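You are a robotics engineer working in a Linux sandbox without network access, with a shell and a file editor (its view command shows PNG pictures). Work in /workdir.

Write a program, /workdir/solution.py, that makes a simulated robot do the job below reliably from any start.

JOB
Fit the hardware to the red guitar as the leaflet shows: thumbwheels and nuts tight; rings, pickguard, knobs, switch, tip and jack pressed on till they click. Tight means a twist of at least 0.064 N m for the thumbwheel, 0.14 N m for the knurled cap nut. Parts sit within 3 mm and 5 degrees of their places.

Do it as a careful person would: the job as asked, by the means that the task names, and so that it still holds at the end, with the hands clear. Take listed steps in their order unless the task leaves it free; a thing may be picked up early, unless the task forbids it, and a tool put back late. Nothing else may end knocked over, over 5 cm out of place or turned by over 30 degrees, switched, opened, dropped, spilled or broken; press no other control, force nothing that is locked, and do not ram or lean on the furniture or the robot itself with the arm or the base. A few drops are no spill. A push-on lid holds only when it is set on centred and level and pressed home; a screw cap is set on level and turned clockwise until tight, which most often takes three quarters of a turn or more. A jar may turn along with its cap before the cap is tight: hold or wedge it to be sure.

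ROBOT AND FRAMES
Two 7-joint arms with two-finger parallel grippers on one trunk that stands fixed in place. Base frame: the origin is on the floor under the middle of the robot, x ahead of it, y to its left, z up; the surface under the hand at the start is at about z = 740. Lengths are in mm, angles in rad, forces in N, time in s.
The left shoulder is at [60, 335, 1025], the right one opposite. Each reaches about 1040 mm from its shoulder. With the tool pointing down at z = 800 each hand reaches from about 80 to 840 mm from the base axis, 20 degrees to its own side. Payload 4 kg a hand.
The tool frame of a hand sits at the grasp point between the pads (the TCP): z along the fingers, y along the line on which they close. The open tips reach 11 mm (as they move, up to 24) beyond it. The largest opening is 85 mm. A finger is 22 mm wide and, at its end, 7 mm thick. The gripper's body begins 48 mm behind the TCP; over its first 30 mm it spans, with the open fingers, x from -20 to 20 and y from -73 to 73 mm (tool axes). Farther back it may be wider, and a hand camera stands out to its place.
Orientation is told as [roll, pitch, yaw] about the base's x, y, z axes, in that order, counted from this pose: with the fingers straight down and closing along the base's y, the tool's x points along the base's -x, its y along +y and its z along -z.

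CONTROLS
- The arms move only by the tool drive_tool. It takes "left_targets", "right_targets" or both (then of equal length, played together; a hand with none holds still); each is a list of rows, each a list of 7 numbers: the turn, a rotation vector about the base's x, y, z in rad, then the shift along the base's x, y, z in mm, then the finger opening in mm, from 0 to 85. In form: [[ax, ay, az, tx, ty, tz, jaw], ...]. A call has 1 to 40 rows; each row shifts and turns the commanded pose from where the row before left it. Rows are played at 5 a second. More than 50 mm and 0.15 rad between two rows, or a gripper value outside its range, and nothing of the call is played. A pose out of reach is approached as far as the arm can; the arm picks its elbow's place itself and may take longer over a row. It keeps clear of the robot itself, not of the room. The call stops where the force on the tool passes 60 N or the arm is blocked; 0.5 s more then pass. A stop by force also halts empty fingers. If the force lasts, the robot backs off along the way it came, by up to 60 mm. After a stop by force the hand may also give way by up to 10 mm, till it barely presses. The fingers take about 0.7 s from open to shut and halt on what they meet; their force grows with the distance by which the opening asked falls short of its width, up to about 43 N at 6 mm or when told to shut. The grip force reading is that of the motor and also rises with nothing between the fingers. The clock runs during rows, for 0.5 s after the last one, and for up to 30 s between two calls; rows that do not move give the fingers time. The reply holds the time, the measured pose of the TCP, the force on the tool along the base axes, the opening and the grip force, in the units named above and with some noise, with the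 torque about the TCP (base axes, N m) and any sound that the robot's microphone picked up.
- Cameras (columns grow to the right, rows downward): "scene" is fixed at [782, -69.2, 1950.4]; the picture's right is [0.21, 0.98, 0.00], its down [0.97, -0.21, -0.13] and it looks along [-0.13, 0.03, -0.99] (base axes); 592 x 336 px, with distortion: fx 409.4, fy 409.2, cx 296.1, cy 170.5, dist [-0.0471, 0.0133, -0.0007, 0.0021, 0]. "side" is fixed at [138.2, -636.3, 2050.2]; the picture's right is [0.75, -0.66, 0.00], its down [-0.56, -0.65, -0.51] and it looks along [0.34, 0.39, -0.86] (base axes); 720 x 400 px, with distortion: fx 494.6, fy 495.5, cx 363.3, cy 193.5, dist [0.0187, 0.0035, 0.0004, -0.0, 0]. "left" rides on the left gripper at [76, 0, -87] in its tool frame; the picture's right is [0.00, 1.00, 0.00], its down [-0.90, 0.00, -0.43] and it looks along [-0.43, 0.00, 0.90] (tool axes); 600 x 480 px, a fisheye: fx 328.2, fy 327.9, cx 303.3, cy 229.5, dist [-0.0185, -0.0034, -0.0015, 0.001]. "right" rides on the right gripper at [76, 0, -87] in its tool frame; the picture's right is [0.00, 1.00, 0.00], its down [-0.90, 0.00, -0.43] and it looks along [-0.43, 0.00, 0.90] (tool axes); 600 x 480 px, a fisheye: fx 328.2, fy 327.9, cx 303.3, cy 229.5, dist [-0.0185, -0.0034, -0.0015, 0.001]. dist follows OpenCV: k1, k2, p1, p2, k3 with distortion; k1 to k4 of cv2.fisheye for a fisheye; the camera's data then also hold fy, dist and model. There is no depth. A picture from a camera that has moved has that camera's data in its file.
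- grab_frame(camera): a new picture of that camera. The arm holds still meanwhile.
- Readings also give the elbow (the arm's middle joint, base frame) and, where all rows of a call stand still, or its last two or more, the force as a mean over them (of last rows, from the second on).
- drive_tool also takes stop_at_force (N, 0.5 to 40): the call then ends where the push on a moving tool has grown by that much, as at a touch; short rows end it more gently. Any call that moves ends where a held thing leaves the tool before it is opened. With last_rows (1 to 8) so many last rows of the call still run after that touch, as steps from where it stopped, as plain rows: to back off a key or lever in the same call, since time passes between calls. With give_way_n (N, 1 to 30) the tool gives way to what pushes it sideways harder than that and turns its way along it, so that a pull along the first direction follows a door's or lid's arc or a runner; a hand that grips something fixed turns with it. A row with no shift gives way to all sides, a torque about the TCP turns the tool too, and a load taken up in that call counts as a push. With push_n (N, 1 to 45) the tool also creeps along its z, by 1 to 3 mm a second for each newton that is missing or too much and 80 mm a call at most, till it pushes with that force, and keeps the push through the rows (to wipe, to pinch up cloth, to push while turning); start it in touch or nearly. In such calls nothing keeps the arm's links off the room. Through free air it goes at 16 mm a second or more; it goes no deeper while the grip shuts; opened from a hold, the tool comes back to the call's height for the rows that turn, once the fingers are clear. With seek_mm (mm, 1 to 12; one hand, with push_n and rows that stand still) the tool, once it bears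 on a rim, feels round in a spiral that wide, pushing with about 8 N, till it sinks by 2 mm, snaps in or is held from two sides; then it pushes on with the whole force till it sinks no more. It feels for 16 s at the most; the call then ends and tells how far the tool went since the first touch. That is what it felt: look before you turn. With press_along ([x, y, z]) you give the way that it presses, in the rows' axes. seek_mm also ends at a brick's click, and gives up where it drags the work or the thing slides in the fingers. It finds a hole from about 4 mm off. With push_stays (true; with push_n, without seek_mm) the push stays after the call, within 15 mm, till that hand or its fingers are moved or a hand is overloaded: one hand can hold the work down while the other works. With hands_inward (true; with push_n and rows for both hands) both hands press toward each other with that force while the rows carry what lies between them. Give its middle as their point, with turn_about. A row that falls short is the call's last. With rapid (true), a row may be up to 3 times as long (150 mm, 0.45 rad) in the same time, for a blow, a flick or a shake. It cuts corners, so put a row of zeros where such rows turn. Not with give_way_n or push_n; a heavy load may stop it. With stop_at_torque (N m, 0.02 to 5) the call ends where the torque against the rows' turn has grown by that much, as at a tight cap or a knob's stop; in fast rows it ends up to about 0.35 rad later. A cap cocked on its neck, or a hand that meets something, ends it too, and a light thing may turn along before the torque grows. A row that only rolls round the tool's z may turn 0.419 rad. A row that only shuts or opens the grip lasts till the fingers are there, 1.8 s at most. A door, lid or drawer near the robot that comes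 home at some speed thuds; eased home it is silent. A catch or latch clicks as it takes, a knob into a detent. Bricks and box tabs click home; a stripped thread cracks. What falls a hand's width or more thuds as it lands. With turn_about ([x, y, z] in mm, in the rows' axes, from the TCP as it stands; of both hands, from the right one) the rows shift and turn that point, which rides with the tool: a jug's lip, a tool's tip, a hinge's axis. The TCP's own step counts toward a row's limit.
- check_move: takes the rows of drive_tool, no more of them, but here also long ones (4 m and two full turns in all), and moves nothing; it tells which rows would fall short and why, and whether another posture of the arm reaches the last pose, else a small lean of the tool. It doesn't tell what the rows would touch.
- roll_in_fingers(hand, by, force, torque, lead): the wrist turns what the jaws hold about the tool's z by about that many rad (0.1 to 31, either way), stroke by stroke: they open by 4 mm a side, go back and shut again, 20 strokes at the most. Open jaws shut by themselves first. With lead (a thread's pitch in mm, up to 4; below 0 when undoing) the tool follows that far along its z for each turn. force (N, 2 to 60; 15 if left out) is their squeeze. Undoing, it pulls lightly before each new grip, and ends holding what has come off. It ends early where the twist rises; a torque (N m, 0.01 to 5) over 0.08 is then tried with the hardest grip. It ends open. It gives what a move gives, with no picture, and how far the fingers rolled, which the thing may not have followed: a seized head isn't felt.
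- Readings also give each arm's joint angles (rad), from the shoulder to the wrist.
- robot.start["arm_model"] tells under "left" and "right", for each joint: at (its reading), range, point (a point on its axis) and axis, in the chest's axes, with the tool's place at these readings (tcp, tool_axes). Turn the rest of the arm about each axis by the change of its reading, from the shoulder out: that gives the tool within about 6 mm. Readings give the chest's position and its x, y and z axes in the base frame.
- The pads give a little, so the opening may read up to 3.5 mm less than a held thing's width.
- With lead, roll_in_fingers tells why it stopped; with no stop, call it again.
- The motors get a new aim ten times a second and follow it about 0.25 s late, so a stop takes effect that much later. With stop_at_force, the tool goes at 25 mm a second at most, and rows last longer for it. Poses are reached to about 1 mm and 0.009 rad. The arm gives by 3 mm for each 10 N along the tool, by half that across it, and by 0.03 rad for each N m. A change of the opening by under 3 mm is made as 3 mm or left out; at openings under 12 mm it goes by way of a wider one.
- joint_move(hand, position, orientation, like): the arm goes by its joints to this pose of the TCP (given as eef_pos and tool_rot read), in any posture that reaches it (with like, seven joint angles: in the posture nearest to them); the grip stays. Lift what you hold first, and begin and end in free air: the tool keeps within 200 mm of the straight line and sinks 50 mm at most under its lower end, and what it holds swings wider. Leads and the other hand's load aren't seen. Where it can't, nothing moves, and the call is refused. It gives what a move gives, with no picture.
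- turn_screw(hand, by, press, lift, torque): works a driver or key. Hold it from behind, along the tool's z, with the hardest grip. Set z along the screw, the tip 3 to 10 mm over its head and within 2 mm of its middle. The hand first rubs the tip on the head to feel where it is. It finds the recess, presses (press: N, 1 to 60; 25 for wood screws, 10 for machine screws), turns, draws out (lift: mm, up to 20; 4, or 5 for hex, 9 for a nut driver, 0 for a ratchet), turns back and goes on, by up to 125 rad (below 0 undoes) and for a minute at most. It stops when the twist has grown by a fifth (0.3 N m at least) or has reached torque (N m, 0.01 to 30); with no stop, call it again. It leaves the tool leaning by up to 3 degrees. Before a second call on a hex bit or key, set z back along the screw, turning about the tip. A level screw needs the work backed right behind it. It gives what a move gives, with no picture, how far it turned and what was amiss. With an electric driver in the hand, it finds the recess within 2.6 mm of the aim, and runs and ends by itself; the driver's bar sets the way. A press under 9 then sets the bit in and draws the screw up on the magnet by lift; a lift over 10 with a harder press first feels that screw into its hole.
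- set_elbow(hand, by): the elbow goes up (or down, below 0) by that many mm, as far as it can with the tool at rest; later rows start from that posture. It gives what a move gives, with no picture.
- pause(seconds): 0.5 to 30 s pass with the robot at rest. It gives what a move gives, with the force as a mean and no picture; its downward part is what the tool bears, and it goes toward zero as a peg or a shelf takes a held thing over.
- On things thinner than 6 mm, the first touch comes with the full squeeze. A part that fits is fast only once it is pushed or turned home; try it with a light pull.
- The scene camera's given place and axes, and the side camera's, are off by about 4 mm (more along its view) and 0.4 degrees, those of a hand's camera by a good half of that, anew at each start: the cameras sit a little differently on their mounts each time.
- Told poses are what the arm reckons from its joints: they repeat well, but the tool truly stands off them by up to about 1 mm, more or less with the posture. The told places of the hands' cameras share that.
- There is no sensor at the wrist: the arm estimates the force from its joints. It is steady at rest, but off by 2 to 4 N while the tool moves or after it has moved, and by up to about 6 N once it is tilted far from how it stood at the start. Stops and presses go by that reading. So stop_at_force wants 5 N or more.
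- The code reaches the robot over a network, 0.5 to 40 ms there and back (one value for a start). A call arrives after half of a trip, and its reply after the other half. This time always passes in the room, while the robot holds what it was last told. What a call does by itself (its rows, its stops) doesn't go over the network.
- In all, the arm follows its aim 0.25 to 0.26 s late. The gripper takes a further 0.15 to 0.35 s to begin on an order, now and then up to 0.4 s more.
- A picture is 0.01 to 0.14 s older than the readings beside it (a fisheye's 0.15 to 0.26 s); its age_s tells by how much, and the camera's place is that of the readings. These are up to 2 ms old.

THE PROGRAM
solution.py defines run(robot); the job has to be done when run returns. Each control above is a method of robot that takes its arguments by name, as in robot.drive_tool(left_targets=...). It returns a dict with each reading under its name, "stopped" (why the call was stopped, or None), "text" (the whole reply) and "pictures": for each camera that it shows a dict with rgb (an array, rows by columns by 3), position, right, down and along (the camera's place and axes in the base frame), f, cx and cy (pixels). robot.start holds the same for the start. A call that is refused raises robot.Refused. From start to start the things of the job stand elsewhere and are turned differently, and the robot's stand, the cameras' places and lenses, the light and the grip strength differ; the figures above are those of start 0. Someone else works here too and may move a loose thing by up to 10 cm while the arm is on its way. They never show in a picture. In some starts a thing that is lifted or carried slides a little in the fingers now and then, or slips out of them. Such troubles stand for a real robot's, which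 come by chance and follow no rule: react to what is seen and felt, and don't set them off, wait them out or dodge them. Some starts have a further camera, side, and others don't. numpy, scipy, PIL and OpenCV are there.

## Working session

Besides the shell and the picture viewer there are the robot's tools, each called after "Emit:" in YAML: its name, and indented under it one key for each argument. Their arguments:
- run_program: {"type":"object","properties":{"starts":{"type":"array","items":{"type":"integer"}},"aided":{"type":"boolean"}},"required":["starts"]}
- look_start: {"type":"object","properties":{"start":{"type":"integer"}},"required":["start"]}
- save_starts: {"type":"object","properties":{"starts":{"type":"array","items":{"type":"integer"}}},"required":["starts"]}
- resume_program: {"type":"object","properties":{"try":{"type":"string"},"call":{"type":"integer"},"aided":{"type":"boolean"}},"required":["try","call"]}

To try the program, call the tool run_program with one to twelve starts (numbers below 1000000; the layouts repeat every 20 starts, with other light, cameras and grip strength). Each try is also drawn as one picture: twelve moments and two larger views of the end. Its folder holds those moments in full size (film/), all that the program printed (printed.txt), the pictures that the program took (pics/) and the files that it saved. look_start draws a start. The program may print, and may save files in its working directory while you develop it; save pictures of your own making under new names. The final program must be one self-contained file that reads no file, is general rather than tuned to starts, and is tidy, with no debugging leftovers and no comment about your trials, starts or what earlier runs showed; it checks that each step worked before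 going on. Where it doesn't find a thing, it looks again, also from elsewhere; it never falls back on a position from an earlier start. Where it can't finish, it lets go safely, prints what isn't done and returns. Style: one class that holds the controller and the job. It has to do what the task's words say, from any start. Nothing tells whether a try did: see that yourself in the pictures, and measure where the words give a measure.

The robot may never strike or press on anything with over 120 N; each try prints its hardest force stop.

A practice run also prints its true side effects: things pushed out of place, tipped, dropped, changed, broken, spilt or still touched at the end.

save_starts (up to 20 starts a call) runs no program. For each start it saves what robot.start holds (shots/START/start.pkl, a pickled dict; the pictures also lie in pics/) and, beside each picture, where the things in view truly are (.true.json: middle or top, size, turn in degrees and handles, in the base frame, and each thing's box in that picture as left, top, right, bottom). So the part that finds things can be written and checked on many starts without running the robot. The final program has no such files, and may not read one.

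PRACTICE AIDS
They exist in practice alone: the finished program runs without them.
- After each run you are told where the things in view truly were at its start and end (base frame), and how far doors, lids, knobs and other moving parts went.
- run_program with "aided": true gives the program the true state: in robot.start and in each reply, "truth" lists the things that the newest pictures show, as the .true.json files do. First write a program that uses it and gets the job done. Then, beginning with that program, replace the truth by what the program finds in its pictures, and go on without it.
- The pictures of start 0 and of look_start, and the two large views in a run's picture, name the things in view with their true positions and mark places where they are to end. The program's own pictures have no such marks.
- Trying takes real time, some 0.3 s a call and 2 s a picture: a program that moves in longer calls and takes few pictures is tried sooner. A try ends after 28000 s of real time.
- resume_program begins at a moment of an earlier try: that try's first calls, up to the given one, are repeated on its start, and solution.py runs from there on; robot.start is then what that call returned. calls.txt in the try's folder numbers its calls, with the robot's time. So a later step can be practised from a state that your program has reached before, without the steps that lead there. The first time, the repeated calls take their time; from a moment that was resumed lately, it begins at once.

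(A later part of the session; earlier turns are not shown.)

```bash
cd /workdir && cat src/cb_find.py src/ca_tint.py
```

```text
# Finding things

FAINT = 0.035  # a reading less sure than this is of nothing


def middle_of(thing):
    return carry(thing.pose, SHAPES[thing.name].middle)


def turned_over(name, pose):
    middle = SHAPES[name].middle
    return pose @ frame(middle, turn((PI, 0, 0))) @ frame(-middle)


def grid(low, high, step):
    """Cells over a stretch of the table, their rows along x."""
    x, y = np.meshgrid(np.arange(low[0], high[0], step), np.arange(low[1], high[1], step), indexing="ij")
    return SimpleNamespace(low=np.array(low[:2], float), step=step, places=np.dstack([x, y]), shape=x.shape)


def fill(image, cells, outline, value):
    corners = np.round((np.asarray(outline)[:, 1::-1] - cells.low[::-1]) / cells.step * 16).astype(np.int32)
    cv2.fillPoly(image, [corners], float(value), shift=4)
    return image


def look_up(image, cells, points):
    return sample(image, (points[..., 1::-1] - cells.low[::-1]) / cells.step, False)


def chart(views, cells, z, paints, reach=1.3):
    """For each paint, how well the views agree that the cells show it at a height."""
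    points = np.dstack([cells.places, np.broadcast_to(z, cells.shape)]).reshape(-1, 3)
    sums, weights = np.zeros((len(paints), len(points))), np.zeros(len(points))
    for view in views:
        to = points - view.pose[:3, 3]
        near = np.flatnonzero(to[:, 0] ** 2 + to[:, 1] ** 2 < (reach * to[:, 2]) ** 2)
        tints = tints_at(view, points[near])
        weight = (tints > 0) * (200 / np.linalg.norm(to[near], axis=1)) ** 2
        weights[near] += weight
        for total, paint in zip(sums, paints):
            total[near] += weight * np.log(0.1 + 0.9 * suit(paint, tints))
    agreed = (np.exp(sums / np.maximum(weights, 1e-9)) - 0.1) / 0.9
    return np.where(weights > 0, agreed, np.nan).astype(np.float32).reshape(-1, *cells.shape)


def correlate(image, kernel):
    return cv2.filter2D(np.nan_to_num(image), -1, kernel.astype(np.float32), borderType=cv2.BORDER_CONSTANT)


def find_guitar(views, shape):
    """The guitar's pose, from its red outline and its cavities, and the share of its edges that were found."""
    cells = grid((200, -600), (1100, 600), 4)
    red, = chart(views, cells, TABLE + BODY, ["red"], 2.0)
    around = grid((-260, -260), (261, 261), 4)
    guesses = []
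    for yaw in np.arange(0, 2 * PI, PI / 40):
        axes = turn((0, 0, yaw))[:2, :2].T
        body = fill(np.zeros(around.shape), around, GUITAR_OUTLINE @ axes, 1)
        kernel = 2 * body - cv2.dilate(body, np.ones((13, 13)))
        for outline in CAVITIES.values():
            fill(kernel, around, outline @ axes, -1)
        scores = correlate(red - 0.4, kernel)
        guesses.append((scores.max(), level(*cells.places.reshape(-1, 2)[scores.argmax()], TABLE + BODY, yaw)))
    guess = max(guesses, key=lambda g: g[0])[1]
    views = best_views(views, guess[:3, 3], 3, False)
    return max((fit(shape, guess @ level(x, y, 0), views, (0.002, 0.002, 0.06, 8, 8, 0.5), (12, 8, 5, 3, 2, 2))
                for x, y in ((0, 0), (5, 5), (5, -5), (-5, 5), (-5, -5))), key=lambda result: result[1])


def best_views(views, point, count, inside=True):
    """The nearest views that show a point."""
    showing = [v for v in views if not inside or tints_at(v, np.reshape(point, (1, 3)))[0] > 0]
    return sorted(showing, key=lambda v: length(v.pose[:3, 3] - point))[:count]


def blobs(mask, least):
    count, labels, stats, _ = cv2.connectedComponentsWithStats(mask.astype(np.uint8), connectivity=4)
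    return [labels == i for i in range(1, count) if stats[i, cv2.CC_STAT_AREA] >= least]


def round_patch(size):
    return cv2.getStructuringElement(cv2.MORPH_ELLIPSE if size > 4 else cv2.MORPH_RECT, (size, size))


def opened(mask, size):
    return cv2.morphologyEx(mask.astype(np.uint8), cv2.MORPH_OPEN, round_patch(size)) > 0


def find_boards(views, cells):
    """The outlines of the wooden boards that the parts are laid out on."""
    wood, = chart(views, cells, TABLE + BOARD, ["wood"])
    outlines = []
    for blob in blobs(opened(wood > 0.5, 3), 12000 / cells.step ** 2):
        middle, size, angle = cv2.minAreaRect(cells.places[blob].astype(np.float32))
        outlines.append(cv2.boxPoints((middle, np.add(size, 2 * cells.step), angle)).astype(float))
    return outlines


def pattern(name, lean):
    """What a lying part shows from above: points inside its outline, with their paints."""
    shape = SHAPES[name]
    rest = frame(axes=turn((0, lean, 0)))
    rest[:3, 3] = -np.r_[carry(rest, shape.middle)[:2], carry(rest, shape.skin)[:, 2].min()]
    step = 1.5 if shape.radius < 30 else 3.0
    places = grid((-shape.radius, -shape.radius), (shape.radius, shape.radius), step).places.reshape(-1, 2)
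    eye, solids = carry(inverse(rest), (0, 0, 4000)), shape.solids + shape.marks
    depth, which = cast(solids, eye, unit(carry(inverse(rest), np.pad(places, ((0, 0), (0, 1)))) - eye))
    paints = np.array([PAINTS.index(s.paint) for s in solids])[which[which >= 0]]
    repeats = KINDS[name].repeats if lean in (0, PI) else 2 * PI
    yaws = np.linspace(0, repeats, max(1, round(repeats * max(shape.radius, 25) / 7)), endpoint=False)
    return SimpleNamespace(name=name, rest=rest, places=places[which >= 0], paints=paints, yaws=yaws,
                           area=len(paints) * step ** 2, layer=int(4000 - depth[which >= 0].mean() > 13))


PATTERNS = [pattern(name, lean) for name in SHAPES for lean in KINDS[name].lies]


def guesses(blob, names, evidence, cells, ground):
    """The poses of parts that best explain a blob in the charts, the best first."""
    area = blob.sum() * cells.step ** 2
    hull = fill(np.zeros(cells.shape), cells, convex_hull(cells, blob), 1)
    middles = np.argwhere(hull)
    stride = int(np.sqrt(len(middles) / 500)) + 1
    middles = middles[~np.any(middles % stride, 1)]
    found = []
    for shown in PATTERNS:
        if shown.name in names and 0.12 * area < shown.area < 1.8 * area:
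            turned = (shown.places @ (1, 1j) / cells.step) * np.exp(1j * shown.yaws)[:, None]
            offsets = (np.round(turned.real) + shown.paints * cells.shape[0]) * cells.shape[1] + np.round(turned.imag)
            scores = np.array([evidence[shown.layer].take(
                (middles @ (cells.shape[1], 1))[:, None] + offset, mode="clip").mean(1) for offset in offsets.astype(int)])
            for half in np.array_split(np.arange(len(scores)), 2 if shown.yaws[-1] > PI else 1):
                yaw, middle = np.unravel_index(scores[half].argmax(), scores[half].shape)
                cell = tuple(middles[middle])
                found.append(SimpleNamespace(
                    name=shown.name, gain=scores[half].max() * shown.area,
                    pose=level(*cells.places[cell], ground[cell], shown.yaws[half[yaw]]) @ shown.rest))
    return sorted(found, key=lambda guess: -guess.gain)


def likeness(shape, pose, views, others=()):
    """How well pictures show a model's paints within its outline, and something else around it."""
    inner, outer = [], []
    for view in views:
        pixels = project(view, carry(pose, shape.skin))
        low, high = pixels.min(0) - 7, pixels.max(0) + 7
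        stride = max(1.0, np.sqrt(np.prod(high - low) / 2500))
        pixels = grid(low, high, stride).places
        tints = sample(view.tints, pixels, False).astype(int)
        rays, eye = rays_of(view, pixels.reshape(-1, 2)), view.pose[:3, 3]
        solids = shape.solids + shape.marks
        depth, which = cast(solids, carry(inverse(pose), eye), rays @ pose[:3, :3])
        for other, at in others:
            met = cast(other.solids, carry(inverse(at), eye), rays @ at[:3, :3])[0]
            tints[(met < depth).reshape(tints.shape)] = 0
        which = which.reshape(tints.shape)
        apart = stride * cv2.distanceTransform((which < 0).astype(np.uint8), cv2.DIST_L2, 3)
        outer.append(1 - suit("thing", tints[(apart > 2) & (apart < 5 + stride) & (tints > 0)]))
        for number, solid in enumerate(solids):
            inner.append(suit(solid.paint, tints[(which == number) & (tints > 0)]))
    inner, outer = np.concatenate(inner), np.concatenate(outer)
    return (inner.mean(), outer.mean()) if min(len(inner), len(outer)) > 20 else (0.0, 0.0)


def convex_hull(cells, mask):
    return cv2.convexHull(cells.places[mask].astype(np.float32))[:, 0]


def find_ground(views, cells, guitar):
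    """The heights of the table and its boards (-inf beside it) and of the big things that are no part of the job."""
    table, raised, red = chart(views, cells, TABLE + 2, ["table", "raised", "red"], 1.7)
    ground = fill(np.full(cells.shape, -np.inf, np.float32), cells, convex_hull(cells, opened(table > 0.5, 7)), TABLE)
    for outline in find_boards(views, cells):
        fill(ground, cells, outline, TABLE + BOARD)
    body = fill(np.zeros(cells.shape), cells, carry(guitar, np.pad(GUITAR_OUTLINE, ((0, 0), (0, 1)))), 1)
    raised = (raised > 0.5) & (ground == TABLE) & (cv2.dilate(body, np.ones((13, 13))) == 0)
    raised = cv2.medianBlur(raised.astype(np.uint8), 5)
    clutter, free = np.zeros(cells.shape, np.float32), ground > 0
    for blob in blobs(opened(raised, round(80 / cells.step)), 1):
        blob = blob.astype(np.uint8)
        for _ in range(round(30 / cells.step)):
            blob = cv2.dilate(blob, None) & raised
        if np.nanmean(red[blob > 0]) < 0.05:
            rise = np.minimum(6 + 1.2 * cells.step * cv2.distanceTransform(blob, cv2.DIST_L2, 3), 45) * blob
            free &= ~opened(blob, round(30 / cells.step))
        else:
            rise = leaflet_rise(cells, convex_hull(cells, blob > 0), guitar[:2, 3])
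            free &= rise == 0
        clutter = np.maximum(clutter, (TABLE + rise) * (rise > 0))
    return ground, clutter, free


def leaflet_rise(cells, footprint, guitar):
    """How high the leaflet stands: it leans back from the edge that faces the guitar."""
    corners = cv2.approxPolyDP(footprint, 8, True)[:, 0]
    sides = list(zip(corners, np.roll(corners, -1, 0)))
    start, end = min(sides, key=lambda side: length((side[0] + side[1]) / 2 - guitar) - length(side[1] - side[0]))
    way = unit(end - start)
    back = way[::-1] * (1, -1) * np.sign(way[::-1] * (1, -1) @ (start - guitar))
    along, behind = (cells.places - start) @ way, (cells.places - start) @ back
    reach = ((footprint - start) @ way)[(footprint - start) @ back < 60]
    return np.clip(2.2 * (behind + 4), 0, 285) * ((along > reach.min() - 4) & (along < reach.max() + 4) & (behind < 290))


def rests(shape, pose, cells, ground):
    """The poses near a given one in which a part may rest on the ground."""
    middle = carry(pose, shape.middle)
    skin = carry(pose, shape.skin) - middle
    leans = np.clip(14 / shape.radius, 0.3, 0.8) * np.linspace(-1, 1, 21)
    turns = Rotation.from_rotvec([(x, y, 0) for x in leans for y in leans]).as_matrix()
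    points = skin @ turns.transpose(0, 2, 1) + middle * (1, 1, 0)
    heights = (look_up(ground, cells, points) - points[..., 2]).max(1).astype(np.float32).reshape(21, 21)
    heights += 0.3 * np.hypot(*np.meshgrid(leans, leans))
    lowest = np.pad((heights == cv2.erode(heights, np.ones((7, 7))))[1:-1, 1:-1], 1).ravel()
    chosen = sorted(np.flatnonzero(lowest), key=heights.take)[:2] + [len(turns) // 2]
    return [frame((*middle[:2], heights.take(i)), turns[i]) @ frame(-middle) @ pose for i in dict.fromkeys(chosen)]


def edge_shares(shape, pose, views, others):
    """The share of a model's edges that the views show, and that of its marks in the view that shows them best."""
    found, worth, marks = 0.0, 1e-6, []
    for view in views:
        edges = seek_edges(shape, pose, view, 2, others)
        hit, mark = edges.found * np.exp(-0.5 * edges.offset ** 2), edges.mark
        found, worth = found + hit[~mark] @ edges.worth[~mark], worth + edges.worth[~mark].sum()
        facing = unit(view.pose[:3, 3] - edges.points) @ pose[:3, :3] * shape.edges[edges.index, 6:9]
        mark &= facing.sum(1) > 0.4
        if mark.sum() > 6:
            marks.append(hit[mark].mean())
    return found / worth, max(marks, default=None)


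def bore_odds(name, pose, views):
    """What it says for a round part's pose that views of its underside do or don't show the dark bore."""
    contrasts = []
    bore = next((mark for mark in SHAPES[name].marks if mark.paint == "bore" and mark.low < 0), None)
    for view in views if bore and not KINDS[name].repeats else ():
        if unit(view.pose[:3, 3] - pose[:3, 3]) @ pose[:3, 2] < -0.3:
            rim = np.pad(bore.outline, ((0, 0), (0, 1)))
            pixels = project(view, carry(pose, np.vstack([0.35 * rim, 1.55 * rim])))
            if sample(view.clear, pixels, False).all():
                light = sample(view.image, pixels + grid((-2, -2), (2.1, 2.1), 1).places.reshape(-1, 1, 2)).sum(2) + 20
                inner, outer = np.split(light, 2, axis=1)
                contrasts.append(np.log(np.sort(outer, axis=1)[:, 1] / inner.mean(1)).max())
    return np.interp(max(contrasts), (0.06, 0.16), (0.5, 2.5)) if contrasts else 1.0


def examine(name, pose, views, cells, ground, others=(), reaches=(7, 5, 3, 2, 2)):
    """A part fitted to the views from a guessed pose, with how sure that is."""
    shape = SHAPES[name]
    views = best_views(views, carry(pose, shape.middle), 4)
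    if not views:
        return SimpleNamespace(name=name, pose=pose, sure=0.0, terms=())
    pose, _ = fit(shape, pose, views, (0.05, 0.05, 0.2, 6, 6, 1.5), reaches, others)
    share, marks = edge_shares(shape, pose, views, others)
    inside, around = likeness(shape, pose, views, others)
    skin = carry(pose, shape.skin)
    under = look_up(ground, cells, skin + np.array([(4, 4, 0), (4, -4, 0), (-4, 4, 0), (-4, -4, 0)])[:, None])
    gap = max((under.min(0) - skin[:, 2]).max(), (skin[:, 2] - under.max(0)).min(), 0)
    gap = gap if under.min() <= TABLE + BOARD else min(gap, 3)
    usual = np.interp(tilt_of(pose), (0.1, 0.5, 1.6, 2.6), (1, 0.85, 0.8, 0.6))
    marked = 1 if marks is None else 0.75 + 0.9 * marks
    sure = share * inside * around * usual * marked / (1 + (gap / 5) ** 2)
    return SimpleNamespace(name=name, pose=pose, sure=float(sure), terms=(share, inside, around, marks or -1, gap))


def variants(reading, flipped, cells, ground):
    """Poses that a part may have which was read in some pose: at rest near it, and perhaps the other way round."""
    shape, pose = SHAPES[reading.name], reading.pose
    middle = carry(pose, shape.middle)
    turns = []
    if flipped and (tilt_of(pose) > 0.7 or KINDS[reading.name].repeats > PI):
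        turns.append(PI * UP)
    if flipped and PI in KINDS[reading.name].lies and abs(pose[2, 2]) > 0.7:
        turns.append(PI * pose[:3, 0])
    return ([pose] + [frame(middle, turn(by)) @ frame(-middle) @ pose for by in turns]
            + (rests(shape, pose, cells, ground)[:2] if flipped else []))


def every_way(name, middle, cells, ground):
    """Poses in which a part may lie at a place, turned in all manner of ways."""
    place = (*middle[:2], max(look_up(ground, cells, middle[None])[0], TABLE))
    return [level(*place, yaw) @ shown.rest for shown in PATTERNS if shown.name == name
            for yaw in all_round(min(len(shown.yaws), 8))]


def settled(name, pose):
    """A fitted pose made exact where the part evidently lies on a flat top."""
    shape, tilt = SHAPES[name], tilt_of(pose)
    lean = min(KINDS[name].lies, key=lambda lean: abs(lean - tilt))
    if abs(lean - tilt) * shape.radius < 2.5:
        middle = carry(pose, shape.middle)
        pose = frame(middle, turn(unit(np.cross(UP, pose[:3, 2])) * (lean - tilt))) @ frame(-middle) @ pose
    gap = min((carry(pose, shape.skin)[:, 2].min() - TABLE - z for z in (0, BOARD, BODY)), key=abs)
    return shifted(pose, -gap * UP) if abs(gap) < 2.5 else pose


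def without(view, things):
    """A view that is blind where it shows some known things."""
    view = SimpleNamespace(**vars(view))
    view.tints = view.tints.copy()
    for shape, pose in things:
        if unit(carry(view.into, pose[:3, 3]))[2] > 0.3:
            outline = cv2.convexHull(np.round(project(view, carry(pose, shape.skin))).astype(np.int32))
            cv2.fillConvexPoly(view.tints, outline, 0)
            cv2.polylines(view.tints, [outline], True, 0, 5)
    return view


def shadow(cells, name, pose, margin=0):
    """The cells that a part covers."""
    mask = fill(np.zeros(cells.shape, np.uint8), cells,
                cv2.convexHull(carry(pose, SHAPES[name].skin)[:, :2].astype(np.float32))[:, 0], 1)
    size = 2 * round(margin / cells.step) + 1
    return cv2.dilate(mask, np.ones((size, size))) > 0


def find_parts(views, names, cells, ground, free, least=0.12):
    """Explains what lies on the free cells as parts: for each thing, its likeliest readings, the best first."""
    ground = np.maximum(ground, TABLE)
    base = cv2.blur(cv2.dilate(ground, np.ones((5, 5))), (5, 5))
    charts = [np.nan_to_num(chart(views, cells, base + rise, PAINTS)) for rise in (6, 16)]
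    thing = PAINTS.index("thing")
    evidence = [0.6 * (c[thing] * free) + 0.6 * (c * free) - 0.5 for c in charts]
    taken = (np.maximum(charts[0][thing], charts[1][thing]) > 0.5) & free
    waiting, things = blobs(opened(taken, 2), 100 / cells.step ** 2), []
    while waiting:
        blob = waiting.pop()
        tries = guesses(blob, names, evidence, cells, base)
        tries = [g for g in tries[:16] if g.gain > max(0.55 * tries[0].gain, 25)]
        readings = sorted((examine(g.name, pose, views, cells, ground)
                           for g in tries for pose in rests(SHAPES[g.name], g.pose, cells, ground)),
                          key=lambda reading: -reading.sure)
        if readings and readings[0].sure > least:
            things.append(readings)
            covered = shadow(cells, readings[0].name, readings[0].pose, 2)
            for layer in evidence:
                layer[:, covered] = -0.3
            if (blob & covered).any():
                waiting += blobs(opened(blob & ~covered, 4), 130 / cells.step ** 2)
    return things


# Colours, as the logarithms of red over green, of blue over green and of green, counted from the table's.
# Each tint is a chain of colours, from shade to glare, with the tolerance around it.

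TINTS = {
    "table": ([(0.0, 0.0, -1.1), (0.0, 0.0, 0.22), (0.07, 0.04, 0.36)], (0.04, 0.04, 0.1)),
    "wood": ([(0.4, -0.14, -0.9), (0.37, -0.1, -0.15), (0.33, -0.05, 0.05), (0.3, -0.02, 0.1)], (0.032, 0.05, 0.1)),
    "red": ([(1.2, 0.14, -1.7), (1.45, 0.14, -1.3), (0.9, 0.14, -0.7), (0.55, 0.14, -0.22), (0.42, 0.14, 0.0)],
            (0.06, 0.06, 0.2)),
    "gold": ([(0.55, -0.9, -0.9), (0.38, -0.6, -0.3), (0.2, -0.55, -0.4), (0.33, -0.55, 0.15), (0.22, -0.2, 0.3),
              (0.2, 0.12, 0.4)], (0.08, 0.15, 0.2)),
    "black": ([(0.3, 0.0, -1.6), (0.15, 0.05, -1.4), (0.22, 0.11, -0.9), (0.21, 0.13, -0.45)], (0.08, 0.08, 0.2)),
    "steel": ([(0.21, 0.11, -0.5), (0.21, 0.12, 0.45)], (0.07, 0.07, 0.15)),
    "cream": ([(0.27, -0.09, -0.25), (0.25, -0.05, 0.15), (0.21, 0.12, 0.45), (0.21, 0.1, 0.1)], (0.05, 0.07, 0.12)),
    "mirror": ([(0.05, 0.0, -0.7), (0.22, 0.08, -0.6), (0.21, 0.12, 0.45)], (0.1, 0.1, 0.2)),
    "bore": ([(0.3, 0.0, -1.6), (0.22, 0.1, -0.5), (0.5, -0.8, -1.2), (0.35, -0.5, -0.5)], (0.1, 0.15, 0.2)),
    "orange": ([(0.75, -0.9, -0.9), (0.58, -0.85, -0.25), (0.54, -0.55, 0.05), (0.3, -0.3, 0.15)], (0.08, 0.17, 0.2)),
}
GLARE = (0.21, 0.12, 0.42)
PAINTS = list(TINTS) + ["thing", "raised"]
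TINT_LOW, TINT_STEP, TINT_STEPS = np.array([-0.5, -1.4, -2.2]), np.array([0.0125, 0.02, 0.1]), (170, 100, 32)


def tint_table():
    """For every colour, how well it suits each paint; "thing" is whatever isn't table, board or guitar."""
    colours = TINT_LOW + TINT_STEP * (np.indices(TINT_STEPS).reshape(3, -1).T + 0.5)
    suits = []
    for chain, tolerance in TINTS.values():
        points, chain = colours / tolerance, np.divide(chain, tolerance)
        off = np.inf
        for start, way in zip(chain, np.diff(chain, axis=0)):
            along = np.clip((points - start) @ way / (way @ way), 0, 1)
            off = np.minimum(off, np.sum((points - start - along[:, None] * way) ** 2, 1))
        suits.append(np.exp(-0.5 * off))
    suits = np.array(suits).T
    ground = suits[:, :3] / (suits[:, :3].sum(1) + 0.4 * suits[:, 3:].max(1) + 0.03)[:, None]
    thing = 1 - ground.sum(1, keepdims=True)
    table = np.c_[ground, thing * np.sqrt(suits[:, 3:]), thing, thing[:, 0] + ground[:, 2]]
    return np.round(255 * table).astype(np.uint8).T.reshape(len(PAINTS), -1)


TINT_TABLE = tint_table()


def read_tints(view):
    """Gives each pixel of a view its place in the table of tints."""
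    red, green, blue = np.moveaxis(np.log(view.image + 12), -1, 0)
    colours = np.dstack([red - green, blue - green, green])
    table = (view.clear > 0) & (colours[..., 0] < -0.1) & (colours[..., 1] < 0.02) & (green > 4.3)
    colours -= np.median(colours[table], 0) if table.sum() > 1500 else (-0.2, -0.14, 5.25)
    colours[view.image.min(2) > 232] = GLARE
    steps = np.clip((colours - TINT_LOW) / TINT_STEP, 0, np.subtract(TINT_STEPS, 1)).astype(int)
    view.tints = np.ravel_multi_index(np.moveaxis(steps, -1, 0), TINT_STEPS).astype(np.float32)
    view.tints[view.clear == 0] = 0


def tints_at(view, points):
    """The places in the table of tints of what a view shows at some points; nought where it shows nothing."""
    return sample(view.tints, project(view, points), False).astype(int)


def suit(paint, tints):
    return TINT_TABLE[PAINTS.index(paint)][tints] / np.float32(255)
```

```bash
cd /workdir && cat src/a_geom.py src/b_see.py; cat dbg.py x2.py dev.py
```

```text
"""Fits the hardware to the red guitar, step by step as its leaflet shows.

Lengths are in mm and angles in rad; poses are 4 x 4 matrices in the base frame.
Every thing is a small model of prisms whose edges are fitted to the hand cameras' pictures.
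"""
from contextlib import suppress
from functools import lru_cache
from types import SimpleNamespace

import cv2
import numpy as np
from scipy.spatial.transform import Rotation

PI = np.pi
UP = np.array([0.0, 0.0, 1.0])
POINTING_DOWN = np.diag([-1.0, 1.0, -1.0])
SIDE = {"left": 1, "right": -1}


# Poses

def turn(vector):
    return cv2.Rodrigues(np.asarray(vector, float))[0]


def turn_of(matrix):
    return Rotation.from_matrix(matrix[:3, :3]).as_rotvec()


def frame(place=(0, 0, 0), axes=None):
    pose = np.eye(4)
    pose[:3, 3] = place
    if axes is not None:
        pose[:3, :3] = axes
    return pose


def level(x, y, z, yaw=0.0):
    return frame((x, y, z), turn((0, 0, yaw)))


def inverse(pose):
    return frame(-pose[:3, :3].T @ pose[:3, 3], pose[:3, :3].T)


def carry(pose, points):
    return np.asarray(points, float) @ pose[:3, :3].T + pose[:3, 3]


def shifted(pose, by):
    return frame(pose[:3, 3] + by, pose[:3, :3])


def length(vector):
    return float(np.linalg.norm(vector))


def farthest(points, others):
    return float(np.linalg.norm(points - others, axis=1).max())


def unit(vectors):
    return vectors / np.maximum(np.linalg.norm(vectors, axis=-1, keepdims=True), 1e-9)


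def wrap(angle):
    return (angle + PI) % (2 * PI) - PI


def yaw_of(pose):
    return np.arctan2(pose[1, 0] - pose[0, 1], pose[0, 0] + pose[1, 1])


def tilt_of(pose):
    return float(np.arccos(np.clip(pose[2, 2], -1, 1)))


def tool(place, yaw=0.0, pitch=0.0):
    """A hand's pose with a level closing line; a positive pitch points the fingers away from its camera."""
    return frame(place, turn((0, 0, yaw)) @ turn((0, -pitch, 0)) @ POINTING_DOWN)


def least_turn(start, end):
    """The smallest turn, as a vector, that takes one direction to another."""
    axis = np.cross(start, end)
    return unit(axis) * np.arctan2(length(axis), np.dot(start, end))


# Models

def circle(diameter, x=0.0, y=0.0, corners=24):
    angles = np.arange(corners) * 2 * PI / corners
    return np.c_[x + diameter / 2 * np.cos(angles), y + diameter / 2 * np.sin(angles)]


def rounded(corners, radii):
    """A convex outline, counterclockwise, with its corners rounded."""
    corners = np.array(corners, float)
    points = []
    for i, radius in enumerate(np.broadcast_to(radii, len(corners))):
        before, after = unit(corners[i] - corners[i - 1]), unit(corners[(i + 1) % len(corners)] - corners[i])
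        bend = np.arccos(before @ after)
        centre = corners[i] + unit(after - before) * radius / np.cos(bend / 2)
        steps = 1 if radius == 0 else 3 if radius < 4 else 6
        angles = np.arctan2(-before[0], before[1]) + np.linspace(0, bend, steps)
        points += list(centre + radius * np.c_[np.cos(angles), np.sin(angles)])
    return np.array(points)


def oblong(wide, long, x=0.0, y=0.0, radii=0.0):
    return rounded(np.array([(1, -1), (1, 1), (-1, 1), (-1, -1)]) * (wide / 2, long / 2) + (x, y), radii)


def prism(outline, low, high, paint=None, bevel=(0, 0), hole=None, at=None):
    """A convex solid along z, its low and high edges rounded by bevel, perhaps with a hole through it."""
    at = np.eye(4) if at is None else at
    way = unit(np.roll(outline, -1, 0) - outline)
    sides = np.c_[way[:, 1], -way[:, 0], np.zeros(len(way))]
    normals = np.vstack([sides, UP, -UP]) @ at[:3, :3].T
    offsets = np.r_[np.sum(sides[:, :2] * outline, 1), high, -low] + normals @ at[:3, 3]
    corners = carry(at, np.vstack([np.c_[outline, np.full(len(outline), z)] for z in (low, high)]))
    middle = (corners.min(0) + corners.max(0)) / 2
    return SimpleNamespace(
        outline=outline, low=low, high=high, paint=paint, bevel=bevel, at=at, sides=sides, normals=normals,
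        offsets=offsets, corners=corners, middle=middle, radius=np.linalg.norm(corners - middle, axis=1).max(),
        hole=None if hole is None else prism(hole, low - 1, high + 1, at=at))


def along_outline(outline, spacing):
    """Evenly spread points on an outline, with the number of the side that each lies on."""
    sides = np.roll(outline, -1, 0) - outline
    ends = np.r_[0, np.cumsum(np.linalg.norm(sides, axis=1))]
    count = max(10, round(ends[-1] / spacing))
    way = (np.arange(count) + 0.5) * ends[-1] / count
    side = np.searchsorted(ends, way) - 1
    return outline[side] + sides[side] * ((way - ends[side]) / np.diff(ends)[side])[:, None], side


def edge_points(solid, spacing, outward=1):
    """Rows of place, direction, the two faces' normals, sharpness and bevel for points on a prism's edges."""
    rows = []
    sides = solid.sides * outward
    points, side = along_outline(solid.outline, spacing)
    for z, face, bevel in zip((solid.low, solid.high), (-UP, UP), solid.bevel):
        rows += [np.r_[p, z, -sides[i, 1], sides[i, 0], 0, sides[i], face, bevel < 2, bevel]
                 for p, i in zip(points, side)]
    low, high = solid.low + solid.bevel[0], solid.high - solid.bevel[1]
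    count = round((high - low) / spacing)
    for z in low + (np.arange(count) + 0.5) * (high - low) / max(count, 1):
        rows += [np.r_[p, z, UP, sides[i], sides[i - 1], sides[i] @ sides[i - 1] < 0.3, 0]
                 for i, p in enumerate(solid.outline)]
    return moved_edges(np.array(rows), solid.at)


def moved_edges(rows, pose):
    directions = (rows[:, 3:12].reshape(-1, 3) @ pose[:3, :3].T).reshape(-1, 9)
    return np.c_[carry(pose, rows[:, :3]), directions, rows[:, 12:]]


def model(solids, marks=(), spacing=2.0):
    """Solids and flat marks (outline, height, facing, paint) with points on all their edges."""
    rows = [edge_points(s, spacing) for s in solids] + [edge_points(s.hole, spacing, -1) for s in solids if s.hole]
    skin = np.vstack([s.corners for s in solids] + [edge_points(s, 2 * spacing)[:, :3] for s in solids])
    for outline, z, facing, _ in marks:
        points, side = along_outline(outline, spacing)
        way = unit(np.roll(outline, -1, 0) - outline)
        rows.append(np.array([np.r_[p, z, way[i], 0, facing * UP, facing * UP, 1, 0]
                              for p, i in zip(points, side)]))
    return bounded(solids, [prism(o, z - 0.1, z + 0.1, paint) for o, z, _, paint in marks if paint],
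                   np.vstack(rows), skin)


def bounded(solids, marks, edges, skin):
    middle = (edges[:, :3].min(0) + edges[:, :3].max(0)) / 2
    return SimpleNamespace(solids=solids, marks=marks, edges=edges, skin=skin, middle=middle,
                           radius=np.linalg.norm(skin - middle, axis=1).max())


def joined(placed):
    """One model made of several, each given with its pose."""
    def moved(solid, pose):
        return prism(solid.outline, solid.low, solid.high, solid.paint, solid.bevel,
                     solid.hole and solid.hole.outline, pose @ solid.at)

    return bounded([moved(s, pose) for shape, pose in placed for s in shape.solids], [],
                   np.vstack([moved_edges(shape.edges, pose) for shape, pose in placed]),
                   np.vstack([carry(pose, shape.skin) for shape, pose in placed]))


def above(shape, z):
    """A model without the edges that are sunk below a height."""
    return bounded(shape.solids, shape.marks, shape.edges[shape.edges[:, 2] > z], shape.skin)


def span(solid, eye, rays):
    """How far along each ray it enters and leaves a convex solid."""
    rate = rays @ solid.normals.T
    far = (solid.offsets - solid.normals @ eye) / np.where(np.abs(rate) < 1e-9, 1e-9, rate)
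    return np.where(rate < -1e-9, far, -np.inf).max(1), np.where(rate < -1e-9, np.inf, far).min(1)


def cast(solids, eye, rays):
    """For rays from an eye, the distance to the first solid met and that solid's number (-1 for none)."""
    depth, which = np.full(len(rays), np.inf), np.full(len(rays), -1)
    for number, solid in enumerate(solids):
        to = solid.middle - eye
        near = np.flatnonzero(to @ to - (rays @ to) ** 2 < solid.radius ** 2)
        if len(near):
            enter, leave = span(solid, eye, rays[near])
            if solid.hole:
                first, last = span(solid.hole, eye, rays[near])
                enter = np.where((first <= enter) & (last > enter), last, enter)
            hit = (enter < leave - 0.05) & (enter > 0) & (enter < depth[near])
            depth[near[hit]], which[near[hit]] = enter[hit], number
    return depth, which


# Pictures

def project(view, points):
    x, y, z = carry(view.into, points).T
    k = view.dist
    if view.fisheye:
        off = np.hypot(x, y)
        angle = np.arctan2(off, z)
        scale = angle * np.polyval([k[3], k[2], k[1], k[0], 1], angle ** 2) / np.maximum(off, 1e-9)
        flat = np.c_[x * scale, y * scale]
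    else:
        x, y = x / np.maximum(z, 1), y / np.maximum(z, 1)
        off = np.minimum(x * x + y * y, 1.5)
        scale = np.polyval([k[4], k[1], k[0], 1], off)
        flat = np.c_[x * scale + 2 * k[2] * x * y + k[3] * (off + 2 * x * x),
                     y * scale + 2 * k[3] * x * y + k[2] * (off + 2 * y * y)]
    return flat * view.focal + view.centre


def rays_of(view, pixels):
    """Directions in the base frame of a hand camera's pixels."""
    flat = (np.asarray(pixels, float) - view.centre) / view.focal
    off = np.maximum(np.linalg.norm(flat, axis=1), 1e-9)
    angle, k = off, view.dist
    for _ in range(5):
        angle = off / np.polyval([k[3], k[2], k[1], k[0], 1], angle ** 2)
    return np.c_[flat * (np.sin(angle) / off)[:, None], np.cos(angle)] @ view.pose[:3, :3].T


def on_height(view, pixels, z):
    rays, eye = rays_of(view, pixels), view.pose[:3, 3]
    return eye + rays * ((z - eye[2]) / np.minimum(rays[:, 2], -1e-3))[:, None]


def sample(image, pixels, smooth=True):
    """An image's values at an array of pixels; nought outside it."""
    flat = np.clip(pixels, -1e4, 1e4).astype(np.float32).reshape(-1, 2)
    padded = np.vstack([flat, np.zeros((-len(flat) % 256 or 256, 2), np.float32)]).reshape(-1, 256, 2)
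    values = cv2.remap(image, padded, None, cv2.INTER_LINEAR if smooth else cv2.INTER_NEAREST)
    return values.reshape(-1, *image.shape[2:])[:len(flat)].reshape(*pixels.shape[:-1], *image.shape[2:])


def make_view(picture, correction=None):
    pose = frame(picture["position"], Rotation.from_matrix(
        np.array([picture["right"], picture["down"], picture["along"]]).T).as_matrix())
    view = SimpleNamespace(
        told=pose, image=cv2.GaussianBlur(picture["rgb"].astype(np.float32), (0, 0), 0.6),
        fisheye=picture.get("model") == "fisheye", dist=np.r_[picture.get("dist", ()), np.zeros(5)],
        focal=np.array([picture["f"], picture.get("fy", picture["f"])]),
        centre=np.array([picture["cx"], picture["cy"]]), clear=np.ones(picture["rgb"].shape[:2], np.uint8))
    place_view(view, pose if correction is None else pose @ correction)
    return view


def place_view(view, pose):
    view.pose, view.into = pose, inverse(pose)


def visible_edges(shape, pose, view, others=()):
    """The numbers and places of a model's edge points that a view can show, and which lie on a contour."""
    eye = carry(inverse(pose), view.pose[:3, 3])
    rows = shape.edges
    to_eye = eye - rows[:, :3]
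    first, second = np.sum(rows[:, 6:9] * to_eye, 1), np.sum(rows[:, 9:12] * to_eye, 1)
    contour = (first > 0) != (second > 0)
    index = np.flatnonzero(contour | ((first > 0) & (rows[:, 12] > 0)))
    far = np.linalg.norm(to_eye[index], axis=1)
    rays = -to_eye[index] / far[:, None]
    free = cast(shape.solids, eye, rays)[0] > far - 0.7
    for other, at in others:
        into = inverse(at) @ pose
        free &= cast(other.solids, carry(into, eye), rays @ into[:3, :3].T)[0] > far - 0.7
    index = index[free]
    rows, contour = rows[index], contour[index]
    shares = np.where(contour[:, None], np.abs(np.c_[second[index], first[index]]), 1)
    bulge = unit(shares[:, :1] * rows[:, 6:9] + shares[:, 1:] * rows[:, 9:12]) - rows[:, 6:9] - rows[:, 9:12]
    return index, carry(pose, rows[:, :3] + rows[:, 13:] * bulge), contour


def seek_edges(shape, pose, view, reach, others=()):
    """Looks across each visible model edge, up to reach pixels, for the picture's edge."""
    index, points, contour = visible_edges(shape, pose, view, others)
    pixels = project(view, points)
    moves = np.stack([project(view, points + 0.1 * axis) - pixels for axis in np.eye(3)], -1) / 0.1
    way = np.einsum("nij,nj->ni", moves, shape.edges[index, 3:6] @ pose[:3, :3].T)
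    across = unit(way)[:, ::-1] * (1, -1)
    outward = np.einsum("nij,nj->ni", moves, (shape.edges[index, 6:9] + shape.edges[index, 9:12]) @ pose[:3, :3].T)
    across *= np.where(np.sum(across * outward, 1) < 0, 1, -1)[:, None]
    steps = np.arange(-reach - 1.5, reach + 1.6, 0.5)
    lines = pixels[:, None] + across[:, None] * steps[:, None]
    keep = sample(view.clear, pixels, False) > 0
    colours = sample(view.image, lines[keep])
    change = np.linalg.norm(colours[:, 4:] - colours[:, :-4], axis=2)
    clear = sample(view.clear, lines[keep], False)
    before, here, after = change[:, :-2], change[:, 1:-1], change[:, 2:]
    peak = (here >= before) & (here > after) & (here > 7) & (clear[:, 3:-3] > 0)
    merit = peak * here / (here + 25)
    outside = np.maximum.accumulate(peak * np.clip(here / 20 - 0.5, 0, 1), axis=1)
    merit[:, 1:] *= 1 - 0.6 * outside[:, :-1] * contour[keep, None]
    merit *= np.exp(-0.7 * (steps[3:-3] / reach) ** 2)
    rows, best = np.arange(len(merit)), merit.argmax(1)
    before, here, after = before[rows, best], here[rows, best], after[rows, best]
    offset = steps[3:-3][best] + 0.25 * np.clip((before - after) / np.minimum(before - 2 * here + after, -1e-6), -1, 1)
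    mark = np.all(shape.edges[index, 6:9] == shape.edges[index, 9:12], 1)
    trust = np.where(mark & (reach > 3) & bool(shape.marks), 0.05, 1)
    return SimpleNamespace(
        index=index[keep], contour=contour[keep], points=points[keep], pixels=pixels[keep], across=across[keep],
        slope=np.einsum("ni,nij->nj", across[keep], moves[keep]), offset=offset,
        found=peak[rows, best] * here ** 2 / (here ** 2 + 22 ** 2),
        mark=mark[keep], worth=(np.where(contour | (shape.edges[index, 13] == 0), 1, 0.25) * trust)[keep])


def fit(shape, pose, views, spread, reaches=(6, 4, 3, 2, 2), others=(), expected=None):
    """Moves a model till its edges lie on the pictures' edges.

    spread says how far the pose may lie from the expected one: three turns and three shifts along the
    base's axes, or their 6 x 6 covariance. Returns the pose and the share of the edges that were found."""
    expected = pose if expected is None else expected
    spread = np.asarray(spread, float)
    firmness = np.linalg.inv(spread) if spread.ndim == 2 else np.diag(spread ** -2.0)
    share = 0.0
    for reach in reaches:
        sought = [seek_edges(shape, pose, view, reach, others) for view in views]
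        points, slope, offset, found, worth = (np.concatenate([getattr(edges, name) for edges in sought])
                                               for name in ("points", "slope", "offset", "found", "worth"))
        if len(points) < 8:
            return pose, 0.0
        middle = carry(pose, shape.middle)
        rate = np.c_[np.cross(points - middle, slope), slope]
        astray = np.r_[turn_of(pose @ inverse(expected)), middle - carry(expected, shape.middle)]
        step = np.zeros(6)
        for width in (reach, reach / 2, reach / 3, reach / 3):
            trust = 0.5 * found * worth / (1 + ((offset - rate @ step) / width) ** 2) ** 2
            step = np.linalg.solve(rate.T @ (rate * trust[:, None]) + firmness,
                                   rate.T @ (trust * offset) - firmness @ astray)
        pose = frame(middle + step[3:], turn(step[:3])) @ frame(-middle) @ pose
        share = float(np.average(found * np.exp(-0.5 * ((offset - rate @ step) / 0.8) ** 2), weights=worth))
    return pose, share


# ---- development wrapper (not part of the final program) ----
import pickle, time, os, json, traceback
cv2.setNumThreads(1)
CAP, DROP = 3600, 0.0
class Proxy:
    def __init__(s, robot): s.r = robot; s.start = robot.start; s.Refused = robot.Refused; s.n = 0
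    def __getattr__(s, k):
        def f(**a):
            try: r = getattr(s.r, k)(**a)
            except s.Refused as e: LOG('REFUSED', k, str(e)[:200]); raise
            s.n += 1
            if (r.get('clock') or 0) > CAP: raise SystemExit
            if k == 'grab_frame' and r.get('truth'): JOB.__class__.truth = r['truth']
            if k == 'joint_move': LOG('   joint_move', np.array(r[JOB.hand + '_joint angles']))
            if r.get('heard'): LOG('   heard', r['heard'])
            if r.get('stopped') and 'as much as was asked' not in r['stopped']: LOG('   stopped', r['stopped'][:200])
            if k == 'roll_in_fingers': LOG('   rolled', r.get('fingers rolled'), r.get('strokes'), 'by', round(a['by'], 1), (inverse(JOB.guitar) @ frame(r[JOB.hand + '_eef_pos']))[:3, 3], r[JOB.hand + '_contact_force'])
            ex = {q: v for q, v in r.items() if not q.startswith(('left', 'right', 'chest', 'stopped', 'fingers r', 'strokes')) and q not in ('text', 'pictures', 'truth', 'clock', 'heard', 'taken') and v is not None}
            if ex: LOG('   extra', str(ex)[:260])
            return r
        return f
def fmt(x):
    if isinstance(x, (float, np.floating)): return '%.2f' % x
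    if isinstance(x, np.ndarray): return '[' + ' '.join('%.1f' % v for v in x.ravel()) + ']'
    return str(x)
def LOG(*a):
    with open('dbg.txt', 'a') as f: f.write('%d %.0f ' % (JOB.robot.n, JOB.state.get('clock') or 0) + ' '.join(map(fmt, a)) + '\n')
def desc(t): return '%s %s y%.0f t%.0f s%.2f' % (t.name, fmt(carry(t.pose, SHAPES[t.name].middle)), np.degrees(yaw_of(t.pose)), np.degrees(tilt_of(t.pose)), t.sure)
_print = print
def print(*a):
    LOG('PRINT', *a)
    if 'is fitted' not in str(a[0]) or str(a[0]).startswith('19'): _print(*a)
class Dbg(GuitarJob):
    views = []; truth = None; dropping = False; dropped = set()
    def look(s):
        v = super().look(); s.views.append(dict(n=s.robot.n, hand=s.hand, pose=v.pose, tool=v.tool, jaw=s.width(), guitar=s.guitar, load=s.load and (s.load.name, s.load.held))); return v
    def snap(s):
        d = {k: v for k, v in vars(s).items() if k not in ('robot', 'state', 'cells', 'table', 'free', 'clutter')}
        pickle.dump(d, open('state%d.pkl' % s.robot.n, 'wb')); pickle.dump(s.views, open('views.pkl', 'wb'))
    def survey(s):
        if os.path.exists('/workdir/resume.json') and not s.robot.start.get('clock') == 0:
            r = json.load(open('/workdir/resume.json'))
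            vars(s).update(pickle.load(open(r['dir'] + '/static.pkl', 'rb'))); vars(s).update(pickle.load(open(r['dir'] + '/state%d.pkl' % r['call'], 'rb'))); s.robot.n = r['call']
            s.skip = len(s.fitted)
        else:
            super().survey(); s.skip = 0
            LOG('guitar', s.guitar[:3, 3], np.degrees(yaw_of(s.guitar)), 'cpu', time.process_time())
            for t in s.loose: LOG('  ', desc(t))
        pickle.dump({k: getattr(s, k) for k in ('cells', 'table', 'free', 'clutter')}, open('static.pkl', 'wb'))
    def install(s, step):
        if s.skip: s.skip -= 1; return
        LOG('== STEP', len(s.fitted) + 1, step.name, 'cpu', time.process_time()); s.snap(); super().install(step)
    def inspect(s, t):
        r = super().inspect(t); LOG(' inspect', desc(t), '->', r and desc(r), r and np.array(r.terms) * 10, r and ['%s t%.0f y%.0f %.2f' % (q.name[:5], np.degrees(tilt_of(q.pose)), np.degrees(yaw_of(q.pose)), q.sure) for q in s.report if q.name != r.name or q.pose[:3, 2] @ r.pose[:3, 2] < .8 or (KINDS[r.name].repeats > 4 and q.pose[:3, 0] @ r.pose[:3, 0] < 0)][:1]); s.report = (); return r
    def discover(s, views, where, name=None):
        if name is None: return super().discover(views, where)
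        LOG(' search', name, len(views)); old = list(s.loose); super().discover(views, where, name)
        LOG('   truth', [(q.get('centre'), q.get('tilt')) for q in (s.truth['things'] if isinstance(s.truth, dict) else s.truth or ()) if name in str(q.get('name'))])
        for t in s.loose:
            if not any(t is o for o in old): LOG('   new', desc(t))
    def take_hold(s, t, p):
        g = t.pose @ p.grasp; LOG(' pick', p.hand, 'pitch', np.degrees(np.arctan2(-g[2, 0], -g[2, 2])), 'cost', p.cost, 'open', p.opening, 'to', p.spot[:3, 3] if hasattr(p, 'spot') else 'seat', 'q3', s.state[p.hand + '_joint angles'][2])
        super().take_hold(t, p); LOG('   width', s.load.width, 'held', s.load.held[:3, 3])
    def sight_load(s, v):
        r = super().sight_load(v); d = inverse(s.load.gripped); LOG('   load slid', *r, (s.load.held - s.load.gripped)[:3, 3], np.degrees(turn_of(s.load.held @ d))); s.views[-1]['load'] = (s.load.name, s.load.held); return r
    def sight_guitar(s, v, o):
        g = s.guitar; r = super().sight_guitar(v, o); r = r and fit(s.guitar_shape(), s.guitar, [v], (1e-4,) * 6, (2,), o)[1]; p = carry(inverse(g), o[0][1][:3, 3]); LOG('   guitar', r, carry(s.guitar, p) - carry(g, p)); s.views[-1]['guitar'] = s.guitar; return r
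    def push(s, f, **o):
        super().push(f, **o); LOG('   push', f, o or '', s.load and (inverse(s.guitar) @ s.pose() @ s.load.held)[:3, 3], s.state[s.hand + '_contact_force'])
    def confirm(s, step, *a):
        try: super().confirm(step, *a)
        finally: LOG('   confirm', *getattr(s, 'report', ()))
    def set_down(s, p):
        super().set_down(p); LOG('   set down', desc(s.loose[-1]))
    def travel(s, goal):
        if s.load and DROP and len(s.fitted) not in s.dropped:
            s.dropped.add(len(s.fitted)); s.__class__.dice = np.random.default_rng(int(abs(s.aim[0, 3]) * 1000)); s.__class__.dropping = s.dice.random() < DROP
        try: super().travel(goal)
        finally: s.__class__.dropping = False
    def move(s, pose, *a, **k):
        if s.dropping and s.load and length((pose - s.aim)[:2, 3]) > 100:
            P = way_between(s.hand, s.aim, pose, s.twist(), 28); n = max(3, round(s.dice.uniform(0.25, 1.05) * (len(P) - 1))); P = [*P, P[-1], P[-1], P[-1]][:n + 2][:41]; w = s.width()
            rows = [[*map(float, turn_of(q @ inverse(p))), *map(float, (q - p)[:3, 3]), 0.0 if i < len(P) - 4 else min(w + 14, 85)] for i, (p, q) in enumerate(zip(P, P[1:]))]
            s.hear(s.robot.drive_tool(**{s.hand + '_targets': rows})); s.aim = s.pose(); s.jaw = rows[-1][-1]
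            LOG(' DROP', s.load.name, s.aim[:3, 3], carry(inverse(s.guitar), s.aim[:3, 3])); s.load, s.last_seen = None, np.r_[s.aim[:2, 3], TABLE + BOARD]
            raise RuntimeError('dropped on purpose')
        return super().move(pose, *a, **k)
def run(robot):
    global JOB
    JOB = Dbg(Proxy(robot))
    try: JOB.run()
    except SystemExit: _print('CAP')
    except Exception: LOG(traceback.format_exc()); _print(traceback.format_exc()[-600:])
    finally: JOB.snap(); LOG('END cpu', time.process_time())
DROP, CAP = 0.45, 5000
import pickle,glob,os
for f in sorted(glob.glob('/workdir/src/[a-f]*.py')): exec(compile(open(f).read(),f,'exec'))
from mont import mont
def draw(view,shape,pose,im=None,k=3,col=(255,0,255),others=()):
    if im is None: im=cv2.resize(view.image[:,:,::-1],None,fx=k,fy=k,interpolation=cv2.INTER_CUBIC).clip(0,255).astype(np.uint8)
    idx,pts,_=visible_edges(shape,pose,view,others)
    uv=project(view,pts)
    for u in uv:
        if np.abs(u).max()<2000: cv2.circle(im,tuple(np.round(((u+.5)*k-.5)*16).astype(int)),16 if k>1 else 8,col,-1,cv2.LINE_AA,4)
    return im
def crop(view,shape,pose,n=300,pad=1.25,others=(),dots=True):
    c=carry(pose,shape.middle); u=project(view,c[None])[0]; r=pad*shape.radius*330/length(c-view.pose[:3,3]); k=n/(2*r)
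    M=np.array([[k,0,n/2-k*u[0]],[0,k,n/2-k*u[1]]])
    im=cv2.warpAffine(view.image[:,:,::-1],M,(n,n),flags=cv2.INTER_CUBIC).clip(0,255).astype(np.uint8)
    if dots:
        f=seek_edges(shape,pose,view,2,others)
        for p in f.pixels@M[:,:2].T+M[:,2]: cv2.circle(im,tuple(np.round(p*16).astype(int)),16,(255,0,255),-1,cv2.LINE_AA,4)
    return im
def cornermask(v):
    y,x=np.mgrid[:480,:600]; v.clear[np.hypot(x-v.centre[0],y-v.centre[1])>325]=0; v.clear[:3]=0; v.clear[-3:]=0; v.clear[:,:3]=0; v.clear[:,-3:]=0
def viewof(p):
    v=make_view(p); place_view(v,p['pose']); gripper_shade(v,p["tool"],p["jaw"]); read_tints(v); v.tag=p['tag']; v.cam=p['cam']; return v
def survey(s):
    L,T=pickle.load(open('/workdir/v/survey%d.pkl'%s,'rb')); return [viewof(p) for p in L],T
import json
def runviews(run,start):
    d='/workdir/runs/%s_start%d'%(run,start); L=pickle.load(open(d+'/views.pkl','rb'))
    F=sorted((f[:-4] for f in glob.glob(d+'/pics/*.png') if not os.path.basename(f).startswith('000')),key=lambda f:int(os.path.basename(f).split('_')[0]))
    for v,f in zip(L[::-1],F[::-1]): v['file']=f
    return d,{v['n']:v for v in L}
def loadview(d,m):
    f=m['file']; p=json.load(open(f+'.json')); p['rgb']=cv2.imread(f+'.png')[:,:,::-1]
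    v=make_view(p); place_view(v,m['pose']); gripper_shade(v,m['tool'],m['jaw']); read_tints(v); v.tool=m['tool']; v.meta=m; return v
def loadjob(d,call):
    J=GuitarJob(SimpleNamespace(start={})); vars(J).update(pickle.load(open(d+'/static.pkl','rb'))); vars(J).update(pickle.load(open(d+'/state%d.pkl'%call,'rb'))); return J
```

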